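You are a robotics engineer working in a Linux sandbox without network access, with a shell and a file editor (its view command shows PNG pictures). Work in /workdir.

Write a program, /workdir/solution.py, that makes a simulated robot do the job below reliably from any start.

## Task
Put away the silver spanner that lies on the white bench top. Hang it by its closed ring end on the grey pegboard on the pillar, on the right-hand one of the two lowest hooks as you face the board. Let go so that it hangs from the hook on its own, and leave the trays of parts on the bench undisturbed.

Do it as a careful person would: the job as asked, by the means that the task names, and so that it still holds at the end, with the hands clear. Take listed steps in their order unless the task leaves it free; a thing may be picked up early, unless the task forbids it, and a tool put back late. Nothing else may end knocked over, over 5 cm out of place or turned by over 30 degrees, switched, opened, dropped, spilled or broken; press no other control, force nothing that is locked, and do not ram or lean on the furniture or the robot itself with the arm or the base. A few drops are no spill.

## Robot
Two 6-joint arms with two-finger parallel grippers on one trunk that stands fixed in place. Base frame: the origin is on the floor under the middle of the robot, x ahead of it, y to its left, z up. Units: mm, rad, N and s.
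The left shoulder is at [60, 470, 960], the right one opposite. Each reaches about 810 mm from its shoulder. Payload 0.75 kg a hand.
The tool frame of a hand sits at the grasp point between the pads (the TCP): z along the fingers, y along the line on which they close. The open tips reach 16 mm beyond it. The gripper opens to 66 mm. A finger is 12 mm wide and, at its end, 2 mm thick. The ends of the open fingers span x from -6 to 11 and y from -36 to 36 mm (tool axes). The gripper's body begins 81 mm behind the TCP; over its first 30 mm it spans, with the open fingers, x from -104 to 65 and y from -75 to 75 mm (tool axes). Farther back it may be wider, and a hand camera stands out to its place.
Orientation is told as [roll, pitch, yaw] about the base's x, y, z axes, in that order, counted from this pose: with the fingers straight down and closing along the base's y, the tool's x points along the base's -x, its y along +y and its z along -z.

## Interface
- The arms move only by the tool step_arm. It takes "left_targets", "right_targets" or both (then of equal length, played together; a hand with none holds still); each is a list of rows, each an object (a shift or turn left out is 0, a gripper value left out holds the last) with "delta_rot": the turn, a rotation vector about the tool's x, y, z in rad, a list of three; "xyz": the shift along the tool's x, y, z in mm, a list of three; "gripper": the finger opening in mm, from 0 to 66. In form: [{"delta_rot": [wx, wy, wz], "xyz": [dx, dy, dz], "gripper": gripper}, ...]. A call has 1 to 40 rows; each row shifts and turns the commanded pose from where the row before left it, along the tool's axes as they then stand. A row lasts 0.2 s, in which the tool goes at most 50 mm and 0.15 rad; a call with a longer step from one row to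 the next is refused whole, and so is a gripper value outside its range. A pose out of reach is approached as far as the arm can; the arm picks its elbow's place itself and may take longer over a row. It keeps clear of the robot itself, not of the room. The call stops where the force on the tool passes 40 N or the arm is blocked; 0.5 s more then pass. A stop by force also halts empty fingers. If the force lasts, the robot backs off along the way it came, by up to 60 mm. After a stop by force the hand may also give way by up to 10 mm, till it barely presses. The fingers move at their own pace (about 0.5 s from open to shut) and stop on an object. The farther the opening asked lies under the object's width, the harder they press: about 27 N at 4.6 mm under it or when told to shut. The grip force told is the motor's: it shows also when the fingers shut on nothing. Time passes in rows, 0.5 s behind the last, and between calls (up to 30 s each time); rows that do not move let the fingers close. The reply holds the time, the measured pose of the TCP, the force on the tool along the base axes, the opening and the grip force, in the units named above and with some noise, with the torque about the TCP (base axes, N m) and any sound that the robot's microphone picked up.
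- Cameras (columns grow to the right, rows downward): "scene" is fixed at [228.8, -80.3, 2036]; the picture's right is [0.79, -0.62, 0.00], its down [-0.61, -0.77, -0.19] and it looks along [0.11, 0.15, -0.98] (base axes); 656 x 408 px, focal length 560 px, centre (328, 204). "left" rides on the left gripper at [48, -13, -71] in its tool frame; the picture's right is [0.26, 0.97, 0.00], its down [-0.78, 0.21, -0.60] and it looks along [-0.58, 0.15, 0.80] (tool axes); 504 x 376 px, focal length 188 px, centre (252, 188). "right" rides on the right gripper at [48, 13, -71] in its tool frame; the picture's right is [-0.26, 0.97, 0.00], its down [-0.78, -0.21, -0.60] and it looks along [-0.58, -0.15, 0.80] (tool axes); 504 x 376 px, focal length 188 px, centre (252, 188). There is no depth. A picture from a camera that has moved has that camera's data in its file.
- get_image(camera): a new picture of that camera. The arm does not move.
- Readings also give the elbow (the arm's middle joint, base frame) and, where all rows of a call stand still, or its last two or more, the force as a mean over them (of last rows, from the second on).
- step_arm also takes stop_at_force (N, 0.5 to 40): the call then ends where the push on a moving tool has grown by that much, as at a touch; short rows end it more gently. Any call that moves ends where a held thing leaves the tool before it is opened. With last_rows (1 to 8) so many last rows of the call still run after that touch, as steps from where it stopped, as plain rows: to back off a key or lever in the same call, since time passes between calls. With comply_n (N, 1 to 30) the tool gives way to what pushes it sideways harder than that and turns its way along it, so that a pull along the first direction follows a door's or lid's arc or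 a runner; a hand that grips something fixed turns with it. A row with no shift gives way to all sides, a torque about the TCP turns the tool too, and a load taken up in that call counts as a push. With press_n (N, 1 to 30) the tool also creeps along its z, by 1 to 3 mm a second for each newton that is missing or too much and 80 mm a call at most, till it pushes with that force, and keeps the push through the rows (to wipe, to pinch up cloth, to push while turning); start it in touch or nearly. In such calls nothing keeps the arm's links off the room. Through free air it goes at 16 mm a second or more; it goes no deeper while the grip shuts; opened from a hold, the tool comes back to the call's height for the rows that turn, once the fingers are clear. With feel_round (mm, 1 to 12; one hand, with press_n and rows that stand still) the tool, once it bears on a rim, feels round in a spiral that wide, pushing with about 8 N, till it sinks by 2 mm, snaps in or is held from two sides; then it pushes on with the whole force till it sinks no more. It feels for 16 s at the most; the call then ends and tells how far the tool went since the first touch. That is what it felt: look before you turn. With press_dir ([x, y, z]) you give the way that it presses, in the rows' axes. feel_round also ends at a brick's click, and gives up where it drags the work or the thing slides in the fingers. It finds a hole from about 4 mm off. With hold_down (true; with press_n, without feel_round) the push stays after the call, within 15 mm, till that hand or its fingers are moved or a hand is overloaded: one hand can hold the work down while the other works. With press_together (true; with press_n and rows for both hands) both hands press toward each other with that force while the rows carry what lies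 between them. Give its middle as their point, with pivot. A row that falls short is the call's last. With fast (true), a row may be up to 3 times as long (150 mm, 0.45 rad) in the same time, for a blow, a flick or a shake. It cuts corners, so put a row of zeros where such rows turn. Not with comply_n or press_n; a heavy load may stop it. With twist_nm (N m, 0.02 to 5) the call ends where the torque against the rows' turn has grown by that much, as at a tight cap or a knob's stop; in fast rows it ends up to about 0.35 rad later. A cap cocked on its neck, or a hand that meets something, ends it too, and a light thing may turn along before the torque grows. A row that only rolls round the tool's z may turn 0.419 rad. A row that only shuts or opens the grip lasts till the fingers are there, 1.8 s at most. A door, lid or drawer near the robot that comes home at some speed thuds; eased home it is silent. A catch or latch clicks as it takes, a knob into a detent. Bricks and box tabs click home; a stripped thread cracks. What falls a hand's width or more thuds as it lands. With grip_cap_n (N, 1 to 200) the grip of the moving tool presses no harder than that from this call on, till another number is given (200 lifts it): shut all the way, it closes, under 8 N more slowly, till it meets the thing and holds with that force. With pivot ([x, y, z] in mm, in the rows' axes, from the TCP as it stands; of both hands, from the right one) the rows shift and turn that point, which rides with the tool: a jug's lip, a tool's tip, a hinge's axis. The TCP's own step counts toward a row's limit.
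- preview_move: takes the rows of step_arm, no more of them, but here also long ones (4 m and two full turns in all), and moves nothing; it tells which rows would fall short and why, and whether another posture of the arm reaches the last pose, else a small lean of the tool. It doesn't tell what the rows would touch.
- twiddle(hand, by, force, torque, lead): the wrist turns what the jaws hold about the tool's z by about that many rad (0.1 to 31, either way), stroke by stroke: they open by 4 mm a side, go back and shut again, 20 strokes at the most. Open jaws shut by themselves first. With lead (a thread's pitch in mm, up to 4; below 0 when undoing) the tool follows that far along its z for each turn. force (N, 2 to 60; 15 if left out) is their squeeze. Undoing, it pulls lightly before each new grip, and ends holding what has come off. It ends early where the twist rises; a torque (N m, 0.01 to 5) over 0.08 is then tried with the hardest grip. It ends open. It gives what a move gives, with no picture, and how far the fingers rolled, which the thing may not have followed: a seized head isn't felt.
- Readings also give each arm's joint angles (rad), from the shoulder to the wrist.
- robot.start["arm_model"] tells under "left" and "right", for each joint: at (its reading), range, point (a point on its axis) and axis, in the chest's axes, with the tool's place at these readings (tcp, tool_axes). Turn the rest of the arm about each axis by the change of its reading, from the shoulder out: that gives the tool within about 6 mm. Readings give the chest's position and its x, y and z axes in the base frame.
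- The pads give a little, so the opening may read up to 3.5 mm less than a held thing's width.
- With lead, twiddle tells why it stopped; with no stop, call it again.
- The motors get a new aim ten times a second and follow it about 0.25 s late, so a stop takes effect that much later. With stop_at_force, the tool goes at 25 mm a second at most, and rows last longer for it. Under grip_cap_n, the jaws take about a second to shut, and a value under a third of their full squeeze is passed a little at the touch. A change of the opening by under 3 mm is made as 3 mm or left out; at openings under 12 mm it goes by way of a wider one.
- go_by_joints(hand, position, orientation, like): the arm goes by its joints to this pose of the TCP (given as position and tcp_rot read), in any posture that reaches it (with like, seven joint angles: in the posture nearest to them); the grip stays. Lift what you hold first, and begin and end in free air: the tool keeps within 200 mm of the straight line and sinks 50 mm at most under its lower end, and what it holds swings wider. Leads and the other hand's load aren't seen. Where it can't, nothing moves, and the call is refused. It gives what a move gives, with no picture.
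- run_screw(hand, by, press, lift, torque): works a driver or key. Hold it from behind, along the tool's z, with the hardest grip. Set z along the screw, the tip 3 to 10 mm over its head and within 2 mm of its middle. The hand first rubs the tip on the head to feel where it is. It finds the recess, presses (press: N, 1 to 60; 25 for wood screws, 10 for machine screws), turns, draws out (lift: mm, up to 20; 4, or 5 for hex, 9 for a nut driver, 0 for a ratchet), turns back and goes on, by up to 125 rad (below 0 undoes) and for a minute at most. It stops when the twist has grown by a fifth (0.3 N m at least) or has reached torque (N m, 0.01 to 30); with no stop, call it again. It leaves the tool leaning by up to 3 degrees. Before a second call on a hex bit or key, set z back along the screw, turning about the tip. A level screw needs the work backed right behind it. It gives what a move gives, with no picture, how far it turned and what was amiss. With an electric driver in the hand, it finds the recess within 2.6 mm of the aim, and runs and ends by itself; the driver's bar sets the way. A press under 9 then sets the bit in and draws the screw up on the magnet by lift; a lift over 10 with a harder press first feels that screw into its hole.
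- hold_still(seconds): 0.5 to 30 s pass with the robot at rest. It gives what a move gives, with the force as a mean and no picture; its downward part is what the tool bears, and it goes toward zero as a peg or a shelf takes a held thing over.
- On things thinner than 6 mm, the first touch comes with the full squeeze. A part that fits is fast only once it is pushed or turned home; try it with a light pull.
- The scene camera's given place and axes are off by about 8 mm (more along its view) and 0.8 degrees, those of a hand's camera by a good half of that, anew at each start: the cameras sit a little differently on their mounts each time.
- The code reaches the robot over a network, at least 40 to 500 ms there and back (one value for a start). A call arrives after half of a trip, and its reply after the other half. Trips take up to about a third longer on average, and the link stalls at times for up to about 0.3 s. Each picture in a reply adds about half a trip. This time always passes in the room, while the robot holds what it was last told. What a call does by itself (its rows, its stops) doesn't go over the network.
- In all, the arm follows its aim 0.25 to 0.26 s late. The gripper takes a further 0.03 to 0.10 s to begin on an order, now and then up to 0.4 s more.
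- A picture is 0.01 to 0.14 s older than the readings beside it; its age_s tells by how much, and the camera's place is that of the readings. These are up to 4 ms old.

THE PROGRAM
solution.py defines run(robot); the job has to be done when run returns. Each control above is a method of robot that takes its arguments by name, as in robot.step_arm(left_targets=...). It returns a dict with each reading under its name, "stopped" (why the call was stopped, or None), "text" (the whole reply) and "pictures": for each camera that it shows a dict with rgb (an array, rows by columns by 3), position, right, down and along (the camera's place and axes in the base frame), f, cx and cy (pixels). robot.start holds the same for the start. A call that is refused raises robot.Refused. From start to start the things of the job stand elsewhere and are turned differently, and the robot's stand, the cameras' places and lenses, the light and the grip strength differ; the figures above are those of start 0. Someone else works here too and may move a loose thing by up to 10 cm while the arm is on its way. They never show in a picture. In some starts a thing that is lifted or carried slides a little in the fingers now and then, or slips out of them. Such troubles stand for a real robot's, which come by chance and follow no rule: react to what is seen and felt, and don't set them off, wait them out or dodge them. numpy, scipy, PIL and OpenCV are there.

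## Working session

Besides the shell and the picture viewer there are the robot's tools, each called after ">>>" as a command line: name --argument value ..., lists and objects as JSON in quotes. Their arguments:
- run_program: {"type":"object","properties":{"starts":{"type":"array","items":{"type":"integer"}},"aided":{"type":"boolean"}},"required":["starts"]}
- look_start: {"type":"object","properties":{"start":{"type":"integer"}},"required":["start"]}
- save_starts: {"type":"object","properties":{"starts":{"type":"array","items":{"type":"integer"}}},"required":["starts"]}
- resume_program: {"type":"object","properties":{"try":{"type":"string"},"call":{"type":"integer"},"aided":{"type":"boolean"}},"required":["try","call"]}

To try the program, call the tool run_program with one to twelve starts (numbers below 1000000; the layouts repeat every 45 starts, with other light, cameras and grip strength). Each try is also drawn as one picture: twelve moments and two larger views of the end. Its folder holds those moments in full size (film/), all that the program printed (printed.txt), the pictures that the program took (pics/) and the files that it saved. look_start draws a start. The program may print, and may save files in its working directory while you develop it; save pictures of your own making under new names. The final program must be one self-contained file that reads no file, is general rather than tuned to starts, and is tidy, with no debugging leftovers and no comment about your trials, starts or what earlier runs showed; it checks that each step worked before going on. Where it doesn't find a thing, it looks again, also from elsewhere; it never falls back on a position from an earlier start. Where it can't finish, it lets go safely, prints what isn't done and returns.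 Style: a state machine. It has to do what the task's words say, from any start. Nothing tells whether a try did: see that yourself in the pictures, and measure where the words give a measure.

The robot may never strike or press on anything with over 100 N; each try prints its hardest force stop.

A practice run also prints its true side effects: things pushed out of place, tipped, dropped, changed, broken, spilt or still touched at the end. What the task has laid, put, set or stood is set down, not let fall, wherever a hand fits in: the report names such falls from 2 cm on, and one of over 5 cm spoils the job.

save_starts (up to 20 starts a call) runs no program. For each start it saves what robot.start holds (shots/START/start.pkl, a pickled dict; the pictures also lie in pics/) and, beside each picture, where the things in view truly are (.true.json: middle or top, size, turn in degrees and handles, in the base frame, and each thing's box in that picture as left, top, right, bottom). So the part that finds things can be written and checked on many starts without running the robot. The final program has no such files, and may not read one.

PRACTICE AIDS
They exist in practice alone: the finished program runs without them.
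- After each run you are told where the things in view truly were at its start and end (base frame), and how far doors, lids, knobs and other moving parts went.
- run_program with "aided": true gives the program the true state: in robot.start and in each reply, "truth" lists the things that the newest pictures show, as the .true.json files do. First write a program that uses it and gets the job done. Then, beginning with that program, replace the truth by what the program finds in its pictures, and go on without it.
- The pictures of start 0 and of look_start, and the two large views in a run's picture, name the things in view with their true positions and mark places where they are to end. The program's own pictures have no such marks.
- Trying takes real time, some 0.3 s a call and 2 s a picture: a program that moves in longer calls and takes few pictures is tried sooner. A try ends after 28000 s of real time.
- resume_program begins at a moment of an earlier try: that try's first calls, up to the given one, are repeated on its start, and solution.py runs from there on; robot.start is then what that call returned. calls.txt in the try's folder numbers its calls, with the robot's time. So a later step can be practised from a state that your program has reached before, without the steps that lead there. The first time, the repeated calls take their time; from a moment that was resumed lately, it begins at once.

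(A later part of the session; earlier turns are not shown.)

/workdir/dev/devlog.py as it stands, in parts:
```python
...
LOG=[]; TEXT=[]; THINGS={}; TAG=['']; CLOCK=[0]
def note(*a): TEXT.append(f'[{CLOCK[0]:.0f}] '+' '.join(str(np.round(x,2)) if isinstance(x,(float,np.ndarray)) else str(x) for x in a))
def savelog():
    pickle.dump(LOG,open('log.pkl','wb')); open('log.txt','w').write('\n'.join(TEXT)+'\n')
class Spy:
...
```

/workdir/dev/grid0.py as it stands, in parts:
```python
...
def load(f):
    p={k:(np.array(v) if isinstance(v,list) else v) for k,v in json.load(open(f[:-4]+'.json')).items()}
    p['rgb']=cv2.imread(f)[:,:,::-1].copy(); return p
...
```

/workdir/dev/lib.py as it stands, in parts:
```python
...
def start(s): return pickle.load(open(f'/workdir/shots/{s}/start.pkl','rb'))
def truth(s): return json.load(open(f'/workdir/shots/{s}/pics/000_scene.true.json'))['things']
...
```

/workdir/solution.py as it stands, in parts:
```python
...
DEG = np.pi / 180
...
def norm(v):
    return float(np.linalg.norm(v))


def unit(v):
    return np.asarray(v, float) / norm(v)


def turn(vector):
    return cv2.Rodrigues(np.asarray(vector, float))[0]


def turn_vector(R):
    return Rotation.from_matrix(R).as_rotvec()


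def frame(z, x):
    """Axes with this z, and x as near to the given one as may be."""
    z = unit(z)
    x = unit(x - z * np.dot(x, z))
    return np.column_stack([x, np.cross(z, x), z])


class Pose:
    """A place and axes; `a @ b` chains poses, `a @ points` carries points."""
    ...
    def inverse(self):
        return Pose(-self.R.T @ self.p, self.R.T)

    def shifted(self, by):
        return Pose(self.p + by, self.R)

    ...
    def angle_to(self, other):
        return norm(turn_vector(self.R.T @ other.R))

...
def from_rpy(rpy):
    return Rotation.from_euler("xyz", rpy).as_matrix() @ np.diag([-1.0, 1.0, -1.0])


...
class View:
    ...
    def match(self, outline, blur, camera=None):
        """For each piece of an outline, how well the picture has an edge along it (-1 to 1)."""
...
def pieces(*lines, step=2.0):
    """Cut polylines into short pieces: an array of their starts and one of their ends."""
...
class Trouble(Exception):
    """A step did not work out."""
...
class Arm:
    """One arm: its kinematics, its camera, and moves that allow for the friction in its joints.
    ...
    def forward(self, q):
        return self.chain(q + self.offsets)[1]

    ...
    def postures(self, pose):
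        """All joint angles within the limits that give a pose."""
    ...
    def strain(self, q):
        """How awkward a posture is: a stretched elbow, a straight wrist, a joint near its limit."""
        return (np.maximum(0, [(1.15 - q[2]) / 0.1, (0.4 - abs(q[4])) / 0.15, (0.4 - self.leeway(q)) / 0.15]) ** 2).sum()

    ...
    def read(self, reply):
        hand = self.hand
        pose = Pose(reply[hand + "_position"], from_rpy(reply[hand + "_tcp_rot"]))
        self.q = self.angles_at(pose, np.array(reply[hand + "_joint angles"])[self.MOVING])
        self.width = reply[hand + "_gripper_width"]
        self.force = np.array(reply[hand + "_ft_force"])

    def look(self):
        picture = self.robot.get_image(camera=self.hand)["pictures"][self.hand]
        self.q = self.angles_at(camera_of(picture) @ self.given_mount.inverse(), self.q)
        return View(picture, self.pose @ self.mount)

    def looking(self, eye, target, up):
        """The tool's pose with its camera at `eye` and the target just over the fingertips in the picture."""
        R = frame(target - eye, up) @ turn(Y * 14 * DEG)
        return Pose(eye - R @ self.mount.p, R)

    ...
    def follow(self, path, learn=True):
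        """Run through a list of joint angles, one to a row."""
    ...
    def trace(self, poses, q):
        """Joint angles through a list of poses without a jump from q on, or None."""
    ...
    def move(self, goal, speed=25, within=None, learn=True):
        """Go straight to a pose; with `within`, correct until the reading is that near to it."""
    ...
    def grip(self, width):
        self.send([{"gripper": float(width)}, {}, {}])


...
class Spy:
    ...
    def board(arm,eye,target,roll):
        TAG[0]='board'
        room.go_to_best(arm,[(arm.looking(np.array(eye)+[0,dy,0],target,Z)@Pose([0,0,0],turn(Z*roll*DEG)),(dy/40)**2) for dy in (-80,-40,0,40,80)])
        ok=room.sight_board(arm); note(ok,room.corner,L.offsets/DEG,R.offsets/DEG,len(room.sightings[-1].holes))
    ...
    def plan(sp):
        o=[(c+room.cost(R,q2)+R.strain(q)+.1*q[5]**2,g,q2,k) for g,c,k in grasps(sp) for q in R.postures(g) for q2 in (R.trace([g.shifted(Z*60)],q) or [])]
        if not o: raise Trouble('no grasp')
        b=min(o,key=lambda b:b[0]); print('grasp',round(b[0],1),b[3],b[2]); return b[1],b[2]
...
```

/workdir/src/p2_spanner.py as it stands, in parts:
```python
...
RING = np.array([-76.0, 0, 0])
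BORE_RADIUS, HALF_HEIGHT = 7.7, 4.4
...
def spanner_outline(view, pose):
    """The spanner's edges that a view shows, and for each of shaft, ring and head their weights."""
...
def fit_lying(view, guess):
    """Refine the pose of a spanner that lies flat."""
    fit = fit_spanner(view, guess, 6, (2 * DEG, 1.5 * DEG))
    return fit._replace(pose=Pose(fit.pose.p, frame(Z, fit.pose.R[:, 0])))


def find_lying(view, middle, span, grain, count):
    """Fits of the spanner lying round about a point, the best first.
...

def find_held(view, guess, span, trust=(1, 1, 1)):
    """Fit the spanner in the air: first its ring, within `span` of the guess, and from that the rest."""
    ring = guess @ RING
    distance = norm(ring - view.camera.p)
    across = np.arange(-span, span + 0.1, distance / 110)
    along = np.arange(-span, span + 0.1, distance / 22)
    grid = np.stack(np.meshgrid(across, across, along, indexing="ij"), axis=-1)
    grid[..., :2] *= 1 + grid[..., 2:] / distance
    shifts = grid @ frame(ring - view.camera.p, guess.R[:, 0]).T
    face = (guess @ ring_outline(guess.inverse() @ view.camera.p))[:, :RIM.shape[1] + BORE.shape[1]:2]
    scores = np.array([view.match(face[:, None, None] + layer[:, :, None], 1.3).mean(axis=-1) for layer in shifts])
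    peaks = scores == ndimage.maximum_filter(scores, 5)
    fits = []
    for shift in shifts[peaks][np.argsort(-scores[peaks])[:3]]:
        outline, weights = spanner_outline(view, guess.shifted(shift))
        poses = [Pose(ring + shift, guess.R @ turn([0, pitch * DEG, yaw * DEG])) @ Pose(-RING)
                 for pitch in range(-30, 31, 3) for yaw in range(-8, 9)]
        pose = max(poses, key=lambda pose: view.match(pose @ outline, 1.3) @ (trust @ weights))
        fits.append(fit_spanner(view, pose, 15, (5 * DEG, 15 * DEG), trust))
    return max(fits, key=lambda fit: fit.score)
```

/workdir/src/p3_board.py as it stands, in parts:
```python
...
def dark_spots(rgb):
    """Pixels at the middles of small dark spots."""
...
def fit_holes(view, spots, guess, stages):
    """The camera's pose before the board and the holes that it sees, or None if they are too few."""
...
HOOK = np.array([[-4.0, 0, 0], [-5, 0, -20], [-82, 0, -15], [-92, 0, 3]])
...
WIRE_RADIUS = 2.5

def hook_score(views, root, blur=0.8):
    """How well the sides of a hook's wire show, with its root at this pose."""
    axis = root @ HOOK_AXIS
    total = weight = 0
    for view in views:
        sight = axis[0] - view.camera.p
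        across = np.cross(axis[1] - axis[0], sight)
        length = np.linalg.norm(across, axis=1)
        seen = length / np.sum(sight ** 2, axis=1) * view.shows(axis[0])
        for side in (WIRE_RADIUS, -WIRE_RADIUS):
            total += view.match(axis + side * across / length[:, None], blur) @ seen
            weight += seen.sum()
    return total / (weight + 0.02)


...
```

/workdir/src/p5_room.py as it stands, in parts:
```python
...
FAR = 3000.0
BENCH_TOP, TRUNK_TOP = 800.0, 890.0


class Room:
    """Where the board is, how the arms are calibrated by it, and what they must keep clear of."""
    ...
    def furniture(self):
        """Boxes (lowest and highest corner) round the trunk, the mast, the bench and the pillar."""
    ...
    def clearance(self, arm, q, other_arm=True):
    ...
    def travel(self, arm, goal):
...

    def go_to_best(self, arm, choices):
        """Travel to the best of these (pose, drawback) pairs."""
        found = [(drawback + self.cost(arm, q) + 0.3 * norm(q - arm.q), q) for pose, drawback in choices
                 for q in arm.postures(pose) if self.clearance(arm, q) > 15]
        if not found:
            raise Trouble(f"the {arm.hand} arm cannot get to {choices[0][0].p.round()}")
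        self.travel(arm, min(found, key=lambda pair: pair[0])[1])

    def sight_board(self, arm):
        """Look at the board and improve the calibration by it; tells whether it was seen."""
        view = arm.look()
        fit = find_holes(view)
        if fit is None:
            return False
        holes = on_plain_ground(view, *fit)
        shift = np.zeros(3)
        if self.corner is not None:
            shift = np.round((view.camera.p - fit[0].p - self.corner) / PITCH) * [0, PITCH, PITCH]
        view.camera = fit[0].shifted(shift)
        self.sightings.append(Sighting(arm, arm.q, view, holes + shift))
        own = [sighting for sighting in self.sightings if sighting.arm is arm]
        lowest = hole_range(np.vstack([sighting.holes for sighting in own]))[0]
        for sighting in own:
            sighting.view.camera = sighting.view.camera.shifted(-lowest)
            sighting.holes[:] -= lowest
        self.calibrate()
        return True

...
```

```bash
cd /workdir && cat >> src/p2_spanner.py <<'EOF'
def follow_lying(view, guess):
    """Fit the lying spanner again, within a finger's width of where it was seen."""
    outline, weights = spanner_outline(view, guess)
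    near = [guess @ Pose([x, y, 0]) for x in range(-12, 13, 3) for y in range(-12, 13)]
    return fit_lying(view, max(near, key=lambda pose: view.match(pose @ outline, 1.3) @ weights.sum(axis=0)))


EOF
python3 - <<'EOF'
p='/workdir/src/p2_spanner.py'; s=open(p).read()
a=s.index('def follow_lying'); blk=s[a:]; s=s[:a]
b=s.index('def find_held'); s=s[:b]+blk+s[b:]
open(p,'w').write(s)
EOF
cat > src/p6_job.py <<'EOF'
# ---------------------------------------------------------------- the job

# The right hand takes the shaft near its middle. The left takes it from the other face, nearer the ring.
RIGHT_SPOT = 20 * X
LEFT_GRASP = Pose([-33, 0, 0], frame(Z, -X) @ turn(Y * 15 * DEG))
EMPTY_WIDTH, WIDEST_HOLD = 3.0, 17.0
MOSTLY_RING = np.array([0.4, 1, 0.3])

# The ring's way on to the hook: its middle, and by how many degrees its bore points down.
UP_TIP, ALONG_ROD = unit(HOOK[3] - HOOK[2]), unit(HOOK[1] - HOOK[2])
THREADING = [(HOOK[3] + 45 * UP_TIP - 25 * X, 45), (HOOK[3] + 14 * UP_TIP, 50), (HOOK[3] - 2 * UP_TIP, 50),
             (HOOK[3] - 11 * UP_TIP, 44), (HOOK[2] + 1.5 * unit(UP_TIP + ALONG_ROD), 28),
             (HOOK[2] + 11 * ALONG_ROD, 13), (HOOK[2] + 33 * ALONG_ROD, 2)]
FIRST_ON_WIRE = 2
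SEAT = THREADING[-1][0] - (BORE_RADIUS - WIRE_RADIUS) * Z


def upright(ring, pitch):
    """The spanner's pose with its ring uppermost and facing the board, the bore pitched down."""
    return Pose(ring, turn(Y * pitch * DEG) @ frame(X, -Z)) @ Pose(-RING)


def tips_on(point, heading, lean, roll=0):
    """The tool's pose with its fingertips on a point, the camera's side leaning toward a heading."""
    R = frame(-Z, heading) @ turn(-Y * lean * DEG) @ turn(X * roll * DEG)
    return Pose(point - R @ [4.5 + 4.5 * min(1, lean / 10), 0, 16.5], R)


class Job:
    """A state machine: each state does one step, checks it, and returns the next state."""

    def __init__(self, robot):
        self.left, self.right = Arm(robot, "left"), Arm(robot, "right")
        self.room = Room([self.left, self.right])
        self.hook = None     # the hook's root, from the board's corner
        self.board = None    # the board's pose, as the left hand last saw it
        self.lying = None    # the spanner's pose, as it was last seen lying
        self.stage = None    # how far the left hand has come along THREADING
        self.pulls = 0

    def run(self):
        state, troubles = self.find_board, 0
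        for _ in range(80):
            try:
                state = state()
            except Trouble as trouble:
                print(f"Trouble in {state.__name__}: {trouble}.")
                troubles += 1
                if troubles > 10:
                    break
                state = self.recover
            if state is None:
                return
        self.give_up()

    # ---- states

    def find_board(self):
        """The right hand finds the board, and is calibrated by it."""
        for eye in ([50, -90, 1230], [20, -130, 1330], [60, -30, 1150]):
            if self.view_board(self.right, np.array(eye), np.array([420, 130, 1200]), 0):
                break
        else:
            raise Trouble("the pegboard is not to be seen")
        for eye, roll in (([-270, -110, 200], -25), ([-230, -130, 120], 25)):
            self.view_board(self.right, self.room.corner + eye, self.room.corner + [0, 75, 190], roll)
        return self.find_hook

    def find_hook(self):
        """The left hand looks at the board from several sides, till the hook is plain to see."""
        self.park()
        room, seen = self.room, 0
        for eye, roll in (([-270, 250, 200], 0), ([-240, 180, 140], -25), ([-230, 130, 290], 20),
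                          ([-200, 200, 240], 0), ([-190, 20, 190], 0), ([-200, 120, 130], 20)):
            seen += self.view_board(self.left, room.corner + eye, room.corner + [0, 75, 190], roll)
            if seen >= 3:
                self.hook = find_hook([s.view for s in room.sightings], np.vstack([s.holes for s in room.sightings]))
                if self.hook is not None:
                    return self.find_spanner
        raise Trouble("the hook is not to be seen")

    def find_spanner(self):
        """The right hand takes a close look at whatever may be the spanner."""
        self.right.grip(66)
        for guess in self.sightings_of_spanner():
            view = self.overlook(guess.p, 220, guess.R[:, 0])
            fits = find_lying(view, guess.p, 120, 1.25, 2) if view else []
            if fits and fits[0].score > 0.36:
                self.lying = fits[0].pose
                return self.pick_up
        self.lying = None
        raise Trouble("the spanner is not to be seen")

    def pick_up(self):
        arm = self.right
        cost, grasp, above = self.plan_touch(self.grasps())
        if cost > 7 and self.pulls < 3 and self.pulling_room() > 25:
            return self.pull_closer
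        if cost > 30:
            raise Trouble("the spanner lies out of reach")
        if not self.come_down(grasp, above, 48):
            return self.find_spanner
        arm.grip(0)
        if not EMPTY_WIDTH < arm.width < WIDEST_HOLD:
            raise Trouble(f"the right hand shut to {arm.width:.0f} mm, not on the shaft")
        held = arm.pose.inverse() @ self.lying
        between_pads = frame(held.R[:, 2] * [1, 0, 1], held.R[:, 0] * [1, 0, 1])
        arm.load = Pose((held @ RIGHT_SPOT) * [1, 0, 1], between_pads) @ Pose(-RIGHT_SPOT)
        arm.move(arm.pose.shifted(25 * Z), speed=8)
        arm.move(self.raised(arm, arm.pose, 70), speed=20)
        self.check_hold(arm)
        return self.hand_over

    def pull_closer(self):
        """Rake a spanner that lies far off and crosswise toward the robot, with both fingertips."""
        arm, heading = self.right, self.pulling_way()
        self.pulls += 1
        beyond = self.lying @ (-HALF_HEIGHT * Z) - 28 * heading
        cost, begin, above = self.plan_touch([(tips_on(beyond, heading, lean), (lean / 40) ** 2)
                                              for lean in range(15, 53, 3)])
        if cost > 30:
            raise Trouble("the spanner lies out of reach")
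        way = min(self.pulling_room(), 120)
        if self.come_down(begin, above, 66):
            arm.move(arm.pose.shifted((way + 12) * heading - 3 * Z), speed=8, learn=False)
            arm.move(arm.pose.shifted(25 * Z - 8 * heading), speed=8, learn=False)
            self.lying = self.lying.shifted(way * heading)
        return self.find_spanner

    def hand_over(self):
        """The left hand takes the spanner, steering by its camera; then the right lets go."""
        left, right = self.left, self.right
        offered, waiting = self.plan_meeting()
        left.grip(48)
        self.room.travel(left, waiting)
        self.room.travel(right, offered)
        for back, span in ((45, 30), (0, 12)):
            left.move(self.see_held(right, span) @ LEFT_GRASP @ Pose(-back * Z), speed=12, within=4)
        for _ in range(3):
            grasp = self.see_held(right, 10) @ LEFT_GRASP
            if norm(grasp.p - left.pose.p) < 3.5:
                break
            left.move(grasp, speed=8)
        left.grip(0)
        if not EMPTY_WIDTH < left.width < WIDEST_HOLD:
            raise Trouble(f"the left hand shut to {left.width:.0f} mm, not on the shaft")
        left.load, right.load = left.pose.inverse() @ right.pose @ right.load, None
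        right.grip(40)
        self.draw_back(right, 80)
        self.park()
        self.check_hold(left)
        return self.go_to_hook

    def go_to_hook(self):
        self.board = Pose(self.room.corner)
        self.see_held(self.left, 15)
        self.room.go_to_best(self.left, [(self.tool_for(*THREADING[0]), 0)])
        self.stage = 0
        return self.thread

    def thread(self):
        """Lead the ring over the hook's tip and along its rod, checking each stage by the camera."""
        arm = self.left
        self.see_ring()
        for self.stage in range(self.stage + 1, len(THREADING)):
            ring, pitch = THREADING[self.stage]
            for _ in range(5 if self.stage < FIRST_ON_WIRE else 2):
                arm.move(self.tool_for(ring, pitch), speed=8)
                seen = self.see_ring() @ RING
                if self.stage >= FIRST_ON_WIRE and off_wire(seen) > BORE_RADIUS:
                    raise Trouble("the ring has missed the wire")
                if norm(seen - ring) < 2.5:
                    break
        return self.let_go

    def let_go(self):
        """Lower the ring till it rests on the rod, and open the hand."""
        arm = self.left
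        for _ in range(3):
            arm.move(self.tool_for(SEAT - Z, THREADING[-1][1]), speed=5, learn=False)
            seen = self.see_ring() @ RING
            if off_wire(seen) > BORE_RADIUS:
                raise Trouble("the ring is not round the rod")
            if seen[2] < SEAT[2] + 1.5:
                break
        arm.grip(22)
        arm.load = None
        arm.grip(60)
        return self.check_hanging

    def check_hanging(self):
        """Take the hand away and see that the spanner hangs on the rod by its ring."""
        arm = self.left
        self.stage = None
        for away in ([-55, 0, -5], [-100, 0, 0], [-90, 35, 10], [-90, -35, 10]):
            arm.move(self.tool_for(SEAT + away, 0, LEFT_GRASP.inverse()), speed=15)
            view = arm.look()
            self.see_board(view)
            hook = self.board @ Pose(self.hook)
            fit = find_held(view, hook @ upright(SEAT, 0), 25)
            hanging = hook.inverse() @ fit.pose
            if fit.score > 0.35 and off_wire(hanging @ RING) < BORE_RADIUS + 2 and hanging.R[2, 0] < -0.9:
                arm.move(arm.pose.shifted(-40 * X))
                print("The spanner hangs on the hook.")
                return None
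        raise Trouble("the spanner is not on the hook")

    def recover(self):
        """Get the hands free after a trouble, and go on from where the spanner is."""
        left, right = self.left, self.right
        for arm in (left, right):
            arm.grip(0 if arm.load else max(arm.width, 48))
            if arm.load and arm.width < EMPTY_WIDTH:
                arm.load = None
                arm.grip(48)
        if self.hook is None:
            return self.find_board
        if self.stage is not None and not left.load:
            return self.check_hanging
        if self.stage is not None:
            for self.stage in range(self.stage, -1, -1):
                left.move(self.tool_for(*THREADING[self.stage]), speed=8, learn=False)
            return self.thread
        if norm(left.pose.p - right.pose.p) < 120:
            self.draw_back(right if left.load else left, 80)
        if left.load:
            self.park()
            return self.go_to_hook
        if right.pose.p[2] < BENCH_TOP + 60:
            right.move(self.raised(right, right.pose, 50), speed=12)
        return self.hand_over if right.load else self.find_spanner

    def give_up(self):
        print("Not done: the spanner was not seen hanging on the hook.")

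    # ---- looking

    def view_board(self, arm, eye, target, roll):
        rolled = Pose([0, 0, 0], turn(Z * roll * DEG))
        self.room.go_to_best(arm, [(arm.looking(eye + aside * Y, target, Z) @ rolled, (aside / 40) ** 2)
                                   for aside in range(-80, 81, 40)])
        return self.room.sight_board(arm)

    def overlook(self, target, distance, along=None):
        """A view down on a point, with a direction running between the fingers; None if there is no way to it."""
        arm, choices = self.right, []
        inward = unit((arm.shoulder - target) * [1, 1, 0])
        for tilt, swing in itertools.product(np.arange(0, 60, 5), (-30, 0, 30)):
            side = turn(Z * swing * DEG) @ inward
            eye = target + distance * (np.cos(tilt * DEG) * Z + np.sin(tilt * DEG) * side)
            choices += [(arm.looking(eye, target, up), (tilt / 25) ** 2 + (swing / 30) ** 2)
                        for up in ([side] if along is None else [along, -along])]
        if self.room.best_posture(arm, choices) is None:
            return None
        self.room.go_to_best(arm, choices)
        return arm.look()

    def sightings_of_spanner(self):
        """Poses where the spanner may lie: where it last lay, then what shows on the bench and on the trunk."""
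        if self.lying:
            yield self.lying
        x, y, _ = self.room.corner
        bench, trunk = BENCH_TOP + HALF_HEIGHT, TRUNK_TOP + HALF_HEIGHT
        for place in np.array([[x + 150, y - 260, bench], [x + 150, y - 450, bench], [x + 230, y - 180, bench],
                               [60, -50, trunk], [x + 230, y - 620, bench], [60, -230, trunk]]):
            view = self.overlook(place, 380)
            if view:
                yield from (fit.pose for fit in find_lying(view, place, 300, 2.0, 4) if fit.score > 0.27)

    def see_held(self, holder, span):
        """The pose of the spanner that a hand holds, by the left hand's camera."""
        self.check_hold(holder)
        self.view = self.left.look()
        trust = MOSTLY_RING if holder is self.left else np.ones(3)
        for reach in (span, 2 * span):
            fit = find_held(self.view, holder.pose @ holder.load, reach, trust)
            if fit.score > 0.38 and fit.ring > 0.38:
                holder.load = holder.pose.inverse() @ fit.pose
                return fit.pose
        raise Trouble(f"the spanner is not to be seen in the {holder.hand} hand")

    def see_board(self, view):
        """Correct the board's pose by its holes in a view of the left hand."""
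        fit = fit_holes(view, dark_spots(view.rgb), self.board.inverse() @ view.camera,
                        [(11, 330), (7, 330), (4, 450), (3, 450)])
        if fit is None or len(fit[1]) < 20:
            raise Trouble("the board's holes do not show")
        self.board = view.camera @ fit[0].inverse()

    def see_ring(self):
        """The pose of the spanner in the left hand, from the hook's root."""
        spanner = self.see_held(self.left, 10)
        self.see_board(self.view)
        return (self.board @ Pose(self.hook)).inverse() @ spanner

    # ---- planning

    def grasps(self):
        """Poses for the right hand on the lying spanner, each with its drawback."""
        spot = self.lying @ (RIGHT_SPOT - HALF_HEIGHT * Z)
        return [(tips_on(spot, turn(Z * skew * DEG) @ self.lying.R[:, 0] * end, lean, roll),
                 (skew / 12) ** 2 + (lean / 20) ** 2 + (roll / 4) ** 2)
                for end in (1, -1) for skew in range(-20, 21, 5) for lean in range(0, 46, 5) for roll in (-4, -2, 0, 2, 4)]

    def plan_touch(self, choices):
        """Of these (pose, drawback) pairs the best: its cost, its pose, and a posture above it."""
        arm = self.right
        plans = [(drawback + arm.strain(q) + self.room.cost(arm, above) + 0.1 * q[5] ** 2, pose, above)
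                 for pose, drawback in choices for q in arm.postures(pose)
                 for above in arm.trace([self.raised(arm, pose, 60)], q) or []]
        return min(plans, key=lambda plan: plan[0], default=(np.inf, None, None))

    def pulling_way(self):
        across = self.lying.R[:, 1]
        return across * np.sign(across @ (self.right.shoulder - self.lying.p))

    def pulling_room(self):
        """How far the spanner can be pulled and still lie well within the bench's edge."""
        middle = self.lying.p[0] - (self.room.corner[0] + BENCH_EDGE)
        return (middle - 35 - 30 * abs(self.lying.R[0, 0])) / max(-self.pulling_way()[0], 0.2)

    def plan_meeting(self):
        """Postures over the trunk: the right hand's to offer the spanner, the left hand's to wait before it."""
        left, right, cost, plans = self.left, self.right, self.room.cost, []
        for x, z, yaw, pitch, roll in itertools.product((90, 140), (1100, 1170), (-20, 0, 20), (-20, 0, 20),
                                                        range(0, 360, 30)):
            spanner = Pose([x, 0, z], frame(turn(Z * yaw * DEG) @ turn(X * pitch * DEG) @ -Y, -Z) @ turn(Z * roll * DEG))
            offers = [(cost(right, q, False) + 0.1 * norm(q - right.q) ** 2, q)
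                      for q in right.postures(spanner @ right.load.inverse())]
            waits = [(cost(left, q, False) + cost(left, back, False) + 0.1 * norm(back - left.q) ** 2, back)
                     for q in left.postures(spanner @ LEFT_GRASP)
                     for back in left.trace([spanner @ LEFT_GRASP @ Pose(-90 * Z)], q) or []]
            plans += [(a + b, offered, waiting) for a, offered in offers for b, waiting in waits]
        if not plans:
            raise Trouble("the hands have no place to meet")
        return min(plans, key=lambda plan: plan[0])[1:]

    def tool_for(self, ring, pitch, load=None):
        """The left tool's pose that brings the ring to a place given from the hook's root."""
        return self.board @ upright(self.hook + ring, pitch) @ (load or self.left.load).inverse()

    @staticmethod
    def raised(arm, pose, height):
        """A pose higher up and, if it is far out, nearer to the shoulder."""
        inward = (arm.shoulder - pose.p) * [1, 1, 0]
        return pose.shifted(height * (Z + unit(inward) * np.clip((norm(inward) - 400) / 400, 0, 0.5)))

    # ---- moving

    def come_down(self, pose, above, opening):
        """Set the right fingertips down at the spanner, watching it; tells whether it still lies there."""
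        arm, hold = self.right, self.lying.inverse() @ pose
        arm.grip(opening)
        self.room.travel(arm, above)
        for height in (22, 0, None):
            fit = follow_lying(arm.look(), self.lying)
            if fit.score < 0.38:
                arm.move(arm.forward(above), speed=12)
                return False
            self.lying = fit.pose
            if height:
                arm.move((self.lying @ hold).shifted(height * Z), speed=10, within=3)
            elif height == 0:
                self.touch_down(arm, self.lying @ hold)
        if norm((self.lying @ hold).p - arm.pose.p) > 10:
            raise Trouble("the fingertips have not come down in their place")
        return True

    @staticmethod
    def touch_down(arm, pose):
        """Lower the hand in small steps till it stops following, then ease the pressure off."""
        for height in range(8, -25, -3):
            before = arm.pose.p[2]
            arm.move(pose.shifted(height * Z), speed=5, learn=False)
            if arm.pose.p[2] > max(pose.p[2] + height + 3.5, before - 1.2):
                arm.follow([arm.q], learn=False)
                return
        raise Trouble(f"the {arm.hand} hand finds no ground")

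    @staticmethod
    def draw_back(arm, way):
        arm.move(arm.pose @ Pose(-way * Z), speed=15)

    @staticmethod
    def check_hold(arm):
        if arm.width < EMPTY_WIDTH:
            raise Trouble(f"the {arm.hand} hand has lost the spanner")

    def park(self):
        """Take the right hand out of the left one's way."""
        self.room.go_to_best(self.right, [(Pose([260, -330, 1120], from_rpy([0, 0, 0.5])), 0)])


def run(robot):
    Job(robot).run()
EOF
python3 - <<'EOF'
p='/workdir/src/p5_room.py'; s=open(p).read()
a=s.index('    def go_to_best'); b=s.index('    def sight_board')
s=s[:a]+'''    def best_posture(self, arm, choices):
        """The posture for the best of these (pose, drawback) pairs, or None."""
        found = [(drawback + self.cost(arm, q) + 0.3 * norm(q - arm.q), q) for pose, drawback in choices
                 for q in arm.postures(pose) if self.clearance(arm, q) > 10]
        return min(found, key=lambda pair: pair[0])[1] if found else None

    def go_to_best(self, arm, choices):
        goal = self.best_posture(arm, choices)
        if goal is None:
            raise Trouble(f"the {arm.hand} arm cannot get to {choices[0][0].p.round()}")
        self.travel(arm, goal)

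'''+s[b:]
s=s.replace("BENCH_TOP, TRUNK_TOP = 800.0, 890.0\n","BENCH_TOP, TRUNK_TOP = 800.0, 890.0\nBENCH_EDGE = 26.0    # how far the bench begins behind the board's face\n")
open(p,'w').write(s)
p='/workdir/src/p3_board.py'; s=open(p).read()
s=s.replace('''def hook_score(''','''def off_wire(point):
    """How far a point, given from a hook's root, is from the middle of its wire."""
    return float(np.linalg.norm(pieces(HOOK, step=0.5)[0] - point, axis=1).min())


def hook_score(''')
open(p,'w').write(s)
EOF
cat >> dev/devlog.py <<'EOF'
def _wrap(cls,name,fmt):
    f=getattr(cls,name)
    def g(self,*a,**k):
        if fmt is None: TAG[0]=name; note('==',name); SEQ.append(name)
        r=f(self,*a,**k)
        if fmt: note('  ',name,*fmt(self,r,*a))
        return r
    g.__name__=name; setattr(cls,name,g)
def _wrapf(name,fmt):
    f=globals()[name]
    def g(*a,**k):
        r=f(*a,**k); note('  ',name,*fmt(r,*a)); return r
    globals()[name]=g
SEQ=[]
def _fit(f):
    if LOG: LOG[-1].setdefault('fits',[]).append((f.pose.p,f.pose.R,f.score))
    return [f.pose.p.round(1),round(float(np.degrees(np.arctan2(f.pose.R[1,0],f.pose.R[0,0])))),np.array(f[1:])]
for n in 'find_board find_hook find_spanner pick_up pull_closer hand_over go_to_hook thread let_go check_hanging recover give_up'.split(): _wrap(Job,n,None)
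_wrap(Job,'see_ring',lambda s,r:['stage',s.stage,'ring',(r@RING).round(1),'err',(r@RING-THREADING[s.stage][0]).round(1),'wire',off_wire(r@RING),'pitch',round(float(np.degrees(np.arctan2(-r.R[2,2],r.R[0,2])))),'inhand',(s.left.load@RING).round(1),s.left.load.R[:,0]])
_wrap(Job,'see_board',lambda s,r,v:[(s.board@(s.hook+HOOK[3])-s.room.corner-s.hook-HOOK[3]).round(1),(turn_vector(s.board.R)/DEG).round(1)])
_wrap(Job,'plan_touch',lambda s,r,c:[r[0],r[2]])
_wrap(Room,'sight_board',lambda s,r,a:[r,s.corner,a.offsets/DEG,len(s.sightings[-1].holes) if r else 0])
_wrap(Arm,'grip',lambda s,r,w:[s.hand,w,s.width])
_wrapf('find_hook',lambda r,v,h:[r,r is not None and hook_score(v,Pose(r))])
_wrapf('find_lying',lambda r,*a:[x for f in r[:3] for x in _fit(f)+['|']])
_wrapf('follow_lying',lambda r,*a:_fit(r))
_wrapf('find_held',lambda r,v,g,*a:_fit(r)+['ring off',(r.pose@RING-g@RING).round(1),'ang',r.pose.angle_to(g)/DEG])
_print=print
def print(*a): _print(*a); note('PRINT',*a)
def run(robot):
    try: Job(Spy(robot)).run()
    finally: _print(' '.join(s[:9] for s in SEQ),f't={CLOCK[0]:.0f}'); savelog()
EOF
cat > dev/mk.sh <<'EOF'
#!/bin/bash
cd /workdir; cat src/p[0-9]*.py dev/devlog.py "$@" > solution.py; python3 -c "import ast;ast.parse(open('solution.py').read())"
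EOF
cat > dev/t6.py <<'EOF'
# offline: planning over all layouts with a perfect arm
exec(open('dev/lib.py').read())
class Rb:
    Refused=KeyError
def fake_follow(self,path,learn=True):
    for q in path: MINC[0]=min(MINC[0],ROOM[0].clearance(self,q,False))
    ROWS[0]+=len(path); self.q=path[-1]
Arm.follow=fake_follow; Arm.grip=lambda s,w:None; Arm.look=lambda s:1
MINC=[0];ROWS=[0];ROOM=[0]
_route=Room.route
def route(s,a,g):
    t=time.time(); r=_route(s,a,g); OUT.append(f'{a.hand[0]}{len(r)}c{s.cost(a,g):.0f}'+(f'({time.time()-t:.0f}s)' if time.time()-t>1.5 else '')); return r
Room.route=route
cases=[(s,None) for s in map(int,sys.argv[1:])] or [(16,(229,141)),(16,(229,41)),(16,(279,91)),(16,(279,191)),(0,(329,41)),(0,(329,91)),(2,None),(6,None),(13,None),(0,(479,191)),(0,(479,41)),(0,None),(28,None),(19,None),(14,None)]
for s,h in cases:
    rb=Rb(); rb.start=start(s); J=Job(rb); ROOM[0]=room=J.room; OUT=[]; ROWS[0]=0; MINC[0]=99
    T={t['name']:t for t in truth(s)}; h0=T['bottom right pegboard hook']['top']; sp=T['spanner']; h=h or h0
    corner=np.array([h[0]+54,h[1]-75,1016.5])
    def sight(a): room.corner=corner; room.boxes=room.furniture(); return True
    room.sight_board=sight; J.hook=np.array([0,75,225.]); L,R=J.left,J.right
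    try:
        J.find_board(); J.park()
        for eye, roll in (([-270, 250, 200], 0), ([-240, 180, 140], -25), ([-230, 130, 290], 20)): J.view_board(L,corner+eye,corner+[0,75,190],roll)
        OUT.append('|'); J.overlook(np.array([corner[0]+150,corner[1]-260,804]),380)
        J.lying=Pose(np.array(sp['centre'])+[h[0]-h0[0],h[1]-h0[1],0],turn(Z*sp['yaw']*DEG)); J.overlook(J.lying.p,220,J.lying.R[:,0])
        c,g,ab=J.plan_touch(J.grasps()); OUT.append(f'G{c:.0f}')
        if c>7:
            hd=J.pulling_way(); b=J.lying@(-4*Z)-28*hd; c,g,ab=J.plan_touch([(tips_on(b,hd,l),(l/40)**2) for l in range(15,53,3)]); OUT.append(f'P{c:.0f}/{J.pulling_room():.0f}')
            J.lying=J.lying.shifted(min(120,J.pulling_room())*hd); c,g,ab=J.plan_touch(J.grasps()); OUT.append(f'G{c:.0f}')
        room.travel(R,ab); R.load=g.inverse()@J.lying
        o,w=J.plan_meeting(); room.travel(L,w); room.travel(R,o); L.move(R.pose@R.load@LEFT_GRASP); L.load=LEFT_GRASP.inverse(); R.load=None; J.draw_back(R,80); J.park()
        J.board=Pose(corner); OUT.append('|'); room.go_to_best(L,[(J.tool_for(*THREADING[0]),0)])
        for t in THREADING: L.move(J.tool_for(*t)); OUT.append(f'{L.strain(L.q):.0f}')
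        L.move(J.tool_for(SEAT+[-140,0,0],0)); OUT.append(f'{room.cost(L,L.q):.0f}')
    except Trouble as e: OUT.append('TROUBLE '+str(e))
    print(s,h[:2],' '.join(OUT),'rows',ROWS[0],flush=True)
EOF
time python3 dev/t6.py
```

```text
16 (229, 141) r3c0(3s) r1c1 r1c0 r1c0 l4c1(4s) l1c1 l1c1 | r1c0 r1c0 G0 r1c0 l2c0 r2c0 r1c0 | l2c13 2 0 0 0 0 0 0 4 rows 456
16 (229, 41) r3c0(3s) r1c0 r1c0 r1c0 l3c0(4s) l1c0 l1c1 | r1c0 r1c0 G1 r1c0 l1c0 r2c0 r1c0 | TROUBLE the left arm cannot get to [ 114.   41. 1253.] rows 350
16 (279, 91) r3c0(3s) r1c0 r1c0 r1c0 l3c0 l1c0 l1c1 | r1c0 r1c0 G1 r1c0 l1c0 r3c0 r1c0 | l2c12 1 0 0 0 0 0 0 24 rows 419
16 (279, 191) r3c0(3s) r1c0 r1c0 r1c0 l3c1 l1c0 l1c1 | r1c0 r1c0 G2 r1c0 l1c0 r2c0 r1c0 | l2c11 1 0 0 0 0 0 0 2 rows 457
0 (329, 41) r3c0(2s) r1c0 r1c0 r1c0 l2c0 l1c0 l1c0 | r1c0 r1c0 G0 r1c0 l1c0 r2c0 r1c0 | l2c26 16 11 6 1 0 0 0 2 rows 383
0 (329, 91) r3c0(2s) r1c0 r1c0 r1c0 l2c0 l1c0 l1c0 | r1c0 r1c0 G0 r1c0 l1c0 r2c0 r1c0 | l2c11 0 0 0 0 0 0 0 0 rows 377
2 [379.0, 191.0] r3c0(4s) r1c0 r1c0 r1c0 l2c0 l1c0 l2c2 | r1c0 r1c0 G1 r1c0 l1c0 r1c0 r1c0 | l2c11 0 0 0 0 0 0 0 0 rows 459
6 [429.0, 41.0] r3c0(4s) r1c0 r1c1 r1c0 l2c0 l1c0 l1c0 | r1c0 r1c0 G1 r1c0 l1c0 r2c0 r1c0 | l2c32 21 24 16 4 0 0 0 0 rows 469
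13 [479.0, 91.0] r3c0(3s) r1c0 r1c0 r1c0 l2c0 l1c0 l2c0 | r1c0 r1c0 G19 P2/94 G2 r1c0 l1c0 r2c0 r1c0 | l1c14 3 6 3 0 0 0 0 0 rows 468
0 (479, 191) r3c0(2s) r1c0 r1c0 r1c0 l1c0 l1c1 l2c0 | r1c0 r1c0 G10 P14/61 G4 r1c0 l1c0 r1c0 r1c0 | l1c11 0 0 0 0 0 0 0 0 rows 482
0 (479, 41) r3c0(2s) r1c0 r1c0 r1c0 l2c0 l1c0 l2c0 | r1c0 r1c0 G3 r1c0 l1c0 r1c0 r1c0 | l1c47 36 54 35 11 0 0 0 0 rows 430
0 [429.0, 141.0] r3c0(2s) r1c0 r1c0 r1c0 l2c0 l1c0 l2c0 | r1c0 r1c0 G3 r1c0 l1c0 r1c0 r1c0 | l2c11 0 0 0 0 0 0 0 0 rows 431
28 [429.0, 141.0] r3c0(4s) r1c0 r1c0 r1c0 l2c0 l1c0 l2c0 | r1c0 r1c0 G38 P3/162 G1 r1c0 l1c0 r1c0 r1c0 | l1c11 0 0 0 0 0 0 0 0 rows 475
19 [379.0, 141.0] r3c0(3s) r1c0 r1c0 r1c0 l2c0 l1c0 l1c0 | r1c0 r1c0 G5 r1c0 l1c0 r2c0 r1c0 | l2c11 0 0 0 0 0 0 0 0 rows 451
14 [429.0, 91.0] r3c0(3s) r1c0 r1c0 r1c0 l2c0 l1c0 l1c0 | r1c0 r1c0 G35 P2/109 G1 r1c0 l1c0 r1c0 r1c0 | l2c12 1 2 0 0 0 0 0 0 rows 389
real	1m20.436s
user	1m19.682s
sys	0m0.230s
```

```bash
cd /workdir && python3 - <<'EOF'
p='/workdir/src/p6_job.py'; s=open(p).read()
s=s.replace("turn(Y * 15 * DEG))\nEMPTY","turn(Y * 22 * DEG))\nEMPTY")
s=s.replace('''def upright(ring, pitch):
    """The spanner's pose with its ring uppermost and facing the board, the bore pitched down."""
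    return Pose(ring, turn(Y * pitch * DEG) @ frame(X, -Z)) @ Pose(-RING)
''','''def upright(ring, pitch, slant):
    """The spanner's pose with its ring uppermost and its bore toward the board, pitched down.

    A slant swings the hand that holds it round to the left.
    """
    R = turn(-Z * slant * DEG) @ turn(Y * pitch * DEG) @ turn(X * slant * pitch / 35 * DEG) @ frame(X, -Z)
    return Pose(ring, R) @ Pose(-RING)
''')
s=s.replace('''        self.pulls = 0

''','''        self.slant = 0       # by how many degrees it comes from the left
        self.pulls = 0

''',1)
s=s.replace('''        self.room.go_to_best(self.left, [(self.tool_for(*THREADING[0]), 0)])
        self.stage = 0
''','''        self.slant, begin = self.plan_threading()
        self.room.travel(self.left, begin)
        self.stage = 0
''')
s=s.replace('''    def tool_for(self, ring, pitch, load=None):
        """The left tool's pose that brings the ring to a place given from the hook's root."""
        return self.board @ upright(self.hook + ring, pitch) @ (load or self.left.load).inverse()
''','''    def plan_threading(self):
        """The slant and the first posture that make the threading easiest for the left arm."""
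        arm, plans = self.left, []
        for slant in range(0, 21, 4):
            poses = [self.tool_for(ring, pitch, slant) for ring, pitch in THREADING]
            for begin in arm.postures(poses[0]):
                path = arm.trace(poses, begin)
                if path:
                    cost = max(map(arm.strain, path)) + self.room.cost(arm, begin) / 4
                    plans.append((cost + (slant / 10) ** 2, slant, begin))
        if not plans:
            raise Trouble("the left arm cannot reach the hook")
        return min(plans, key=lambda plan: plan[0])[1:]

    def tool_for(self, ring, pitch, slant=None):
        """The left tool's pose that brings the ring to a place given from the hook's root."""
        spanner = upright(self.hook + ring, pitch, self.slant if slant is None else slant)
        return self.board @ spanner @ self.left.load.inverse()
''')
s=s.replace('''        self.stage = None
        for away in ([-55, 0, -5], [-100, 0, 0], [-90, 35, 10], [-90, -35, 10]):
            arm.move(self.tool_for(SEAT + away, 0, LEFT_GRASP.inverse()), speed=15)
''','''        self.stage, released = None, arm.pose
        for away in ([0, 0, -50], [0, 0, -85], [10, -35, -85], [10, 35, -85]):
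            arm.move(released @ Pose(away), speed=15)
''')
s=s.replace("hook @ upright(SEAT, 0), 25)","hook @ upright(SEAT, 0, self.slant), 25)")
s=s.replace("arm.move(arm.pose.shifted(-40 * X))","arm.move(released @ Pose(-100 * Z))")
open(p,'w').write(s)
p='/workdir/dev/t6.py'; s=open(p).read()
s=s.replace("room.go_to_best(L,[(J.tool_for(*THREADING[0]),0)])","J.slant,b=J.plan_threading(); OUT.append(f's{J.slant}'); room.travel(L,b)")
s=s.replace("L.move(J.tool_for(SEAT+[-140,0,0],0));","L.load=None; L.move(L.pose@Pose(-100*Z));")
s=s.replace("(0,(329,41)),(0,(329,91)),(2,None),(6,None),(13,None),(0,(479,191)),(0,(479,41)),(0,None),(28,None),(19,None),(14,None)","(0,(329,41)),(6,None),(13,None),(0,(479,41))")
open(p,'w').write(s)
EOF
python3 dev/t6.py; dev/mk.sh
```

```text
16 (229, 141) r3c0(3s) r1c1 r1c0 r1c0 l4c1(4s) l1c1 l1c1 | r1c0 r1c0 G0 r1c0 l1c0 r2c0 r1c0 | s8 l2c11 0 0 0 0 0 0 0 1 rows 462
16 (229, 41) r3c0(3s) r1c0 r1c0 r1c0 l3c0(4s) l1c0 l1c1 | r1c0 r1c0 G1 r1c0 l1c0 r3c0 r2c0 | s12 l2c11 0 0 0 0 0 0 0 11 rows 430
16 (279, 91) r3c0(3s) r1c0 r1c0 r1c0 l3c0 l1c0 l1c1 | r1c0 r1c0 G1 r1c0 l1c0 r2c0 r1c0 | s4 l2c11 0 0 0 0 0 0 0 0 rows 416
16 (279, 191) r3c0(3s) r1c0 r1c0 r1c0 l3c1 l1c0 l1c1 | r1c0 r1c0 G2 r1c0 l1c0 r2c0 r1c0 | s4 l2c11 0 0 0 0 0 0 0 0 rows 457
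0 (329, 41) r3c0(2s) r1c0 r1c0 r1c0 l2c0 l1c0 l1c0 | r1c0 r1c0 G0 r1c0 l1c0 r2c0 r1c0 | s8 l2c11 0 0 0 0 0 0 0 0 rows 381
6 [429.0, 41.0] r3c0(4s) r1c0 r1c1 r1c0 l2c0 l1c0 l1c0 | r1c0 r1c0 G1 r1c0 l1c0 r2c0 r1c0 | s8 l1c11 0 0 0 0 0 0 0 0 rows 462
13 [479.0, 91.0] r3c0(3s) r1c0 r1c0 r1c0 l2c0 l1c0 l2c0 | r1c0 r1c0 G19 P2/94 G2 r1c0 l1c0 r1c0 r1c0 | s4 l1c11 0 0 0 0 0 0 0 0 rows 462
0 (479, 41) r3c0(2s) r1c0 r1c0 r1c0 l2c0 l1c0 l2c0 | r1c0 r1c0 G3 r1c0 l1c0 r1c0 r1c0 | s12 l1c11 0 0 0 0 0 0 0 0 rows 425
```

>>> run_program --starts '[11,0]' --aided true

```text
start 11: the program ran to its end; ended at 208 s after 114 calls; force stops 0; side effects: none; picture: runs/011_start11/film.png
truly, at the start (base frame, mm): spanner middle [517.0, -197.0, 804.0], turned 1.0 degrees; bottom right pegboard hook top [379.0, 141.0, 1227.0], turned -90.0 degrees
truly, at the end (base frame, mm): spanner middle [378.0, 141.0, 1145.0], turned -174.0 degrees; bottom right pegboard hook top [379.0, 141.0, 1227.0], turned -90.0 degrees; machine fan switch middle [632.0, -10.0, 1255.0], turned to -0.0 degrees (shut 0.0, open 90.0)
truly, parts that move: machine fan switch turns from 0 (shut) to 90 (open) degrees: -0 at the start, -0 to -0 on the way, -0 at the end
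Trouble in pick_up: the right arm stopped: stopped in row 8 (right hand): the held thing left the tool; the commanded pose is now the measured one.
The spanner hangs on the hook.
find_boar find_hook find_span pick_up find_span pick_up recover find_span pick_up hand_over go_to_hoo thread let_go check_han t=208

start 0: the program ran to its end; ended at 227 s after 90 calls; force stops 0; side effects: none; picture: runs/011_start0/film.png
truly, at the start (base frame, mm): spanner middle [593.0, -192.0, 804.0], turned -20.0 degrees; bottom right pegboard hook top [429.0, 141.0, 1227.0], turned -90.0 degrees
truly, at the end (base frame, mm): spanner middle [427.0, 142.0, 1145.0], turned 167.0 degrees; bottom right pegboard hook top [429.0, 141.0, 1227.0], turned -90.0 degrees; machine fan switch middle [682.0, -10.0, 1255.0], turned to -0.0 degrees (shut 0.0, open 90.0)
truly, parts that move: machine fan switch turns from 0 (shut) to 90 (open) degrees: -0 at the start, -0 to -0 on the way, -0 at the end; aisle fan switch turns from 0 (shut) to 90 (open) degrees: 0 at the start, 0 to 0 on the way, 0 at the end
The spanner hangs on the hook.
find_boar find_hook find_span pick_up find_span pick_up hand_over go_to_hoo thread let_go check_han t=227
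```

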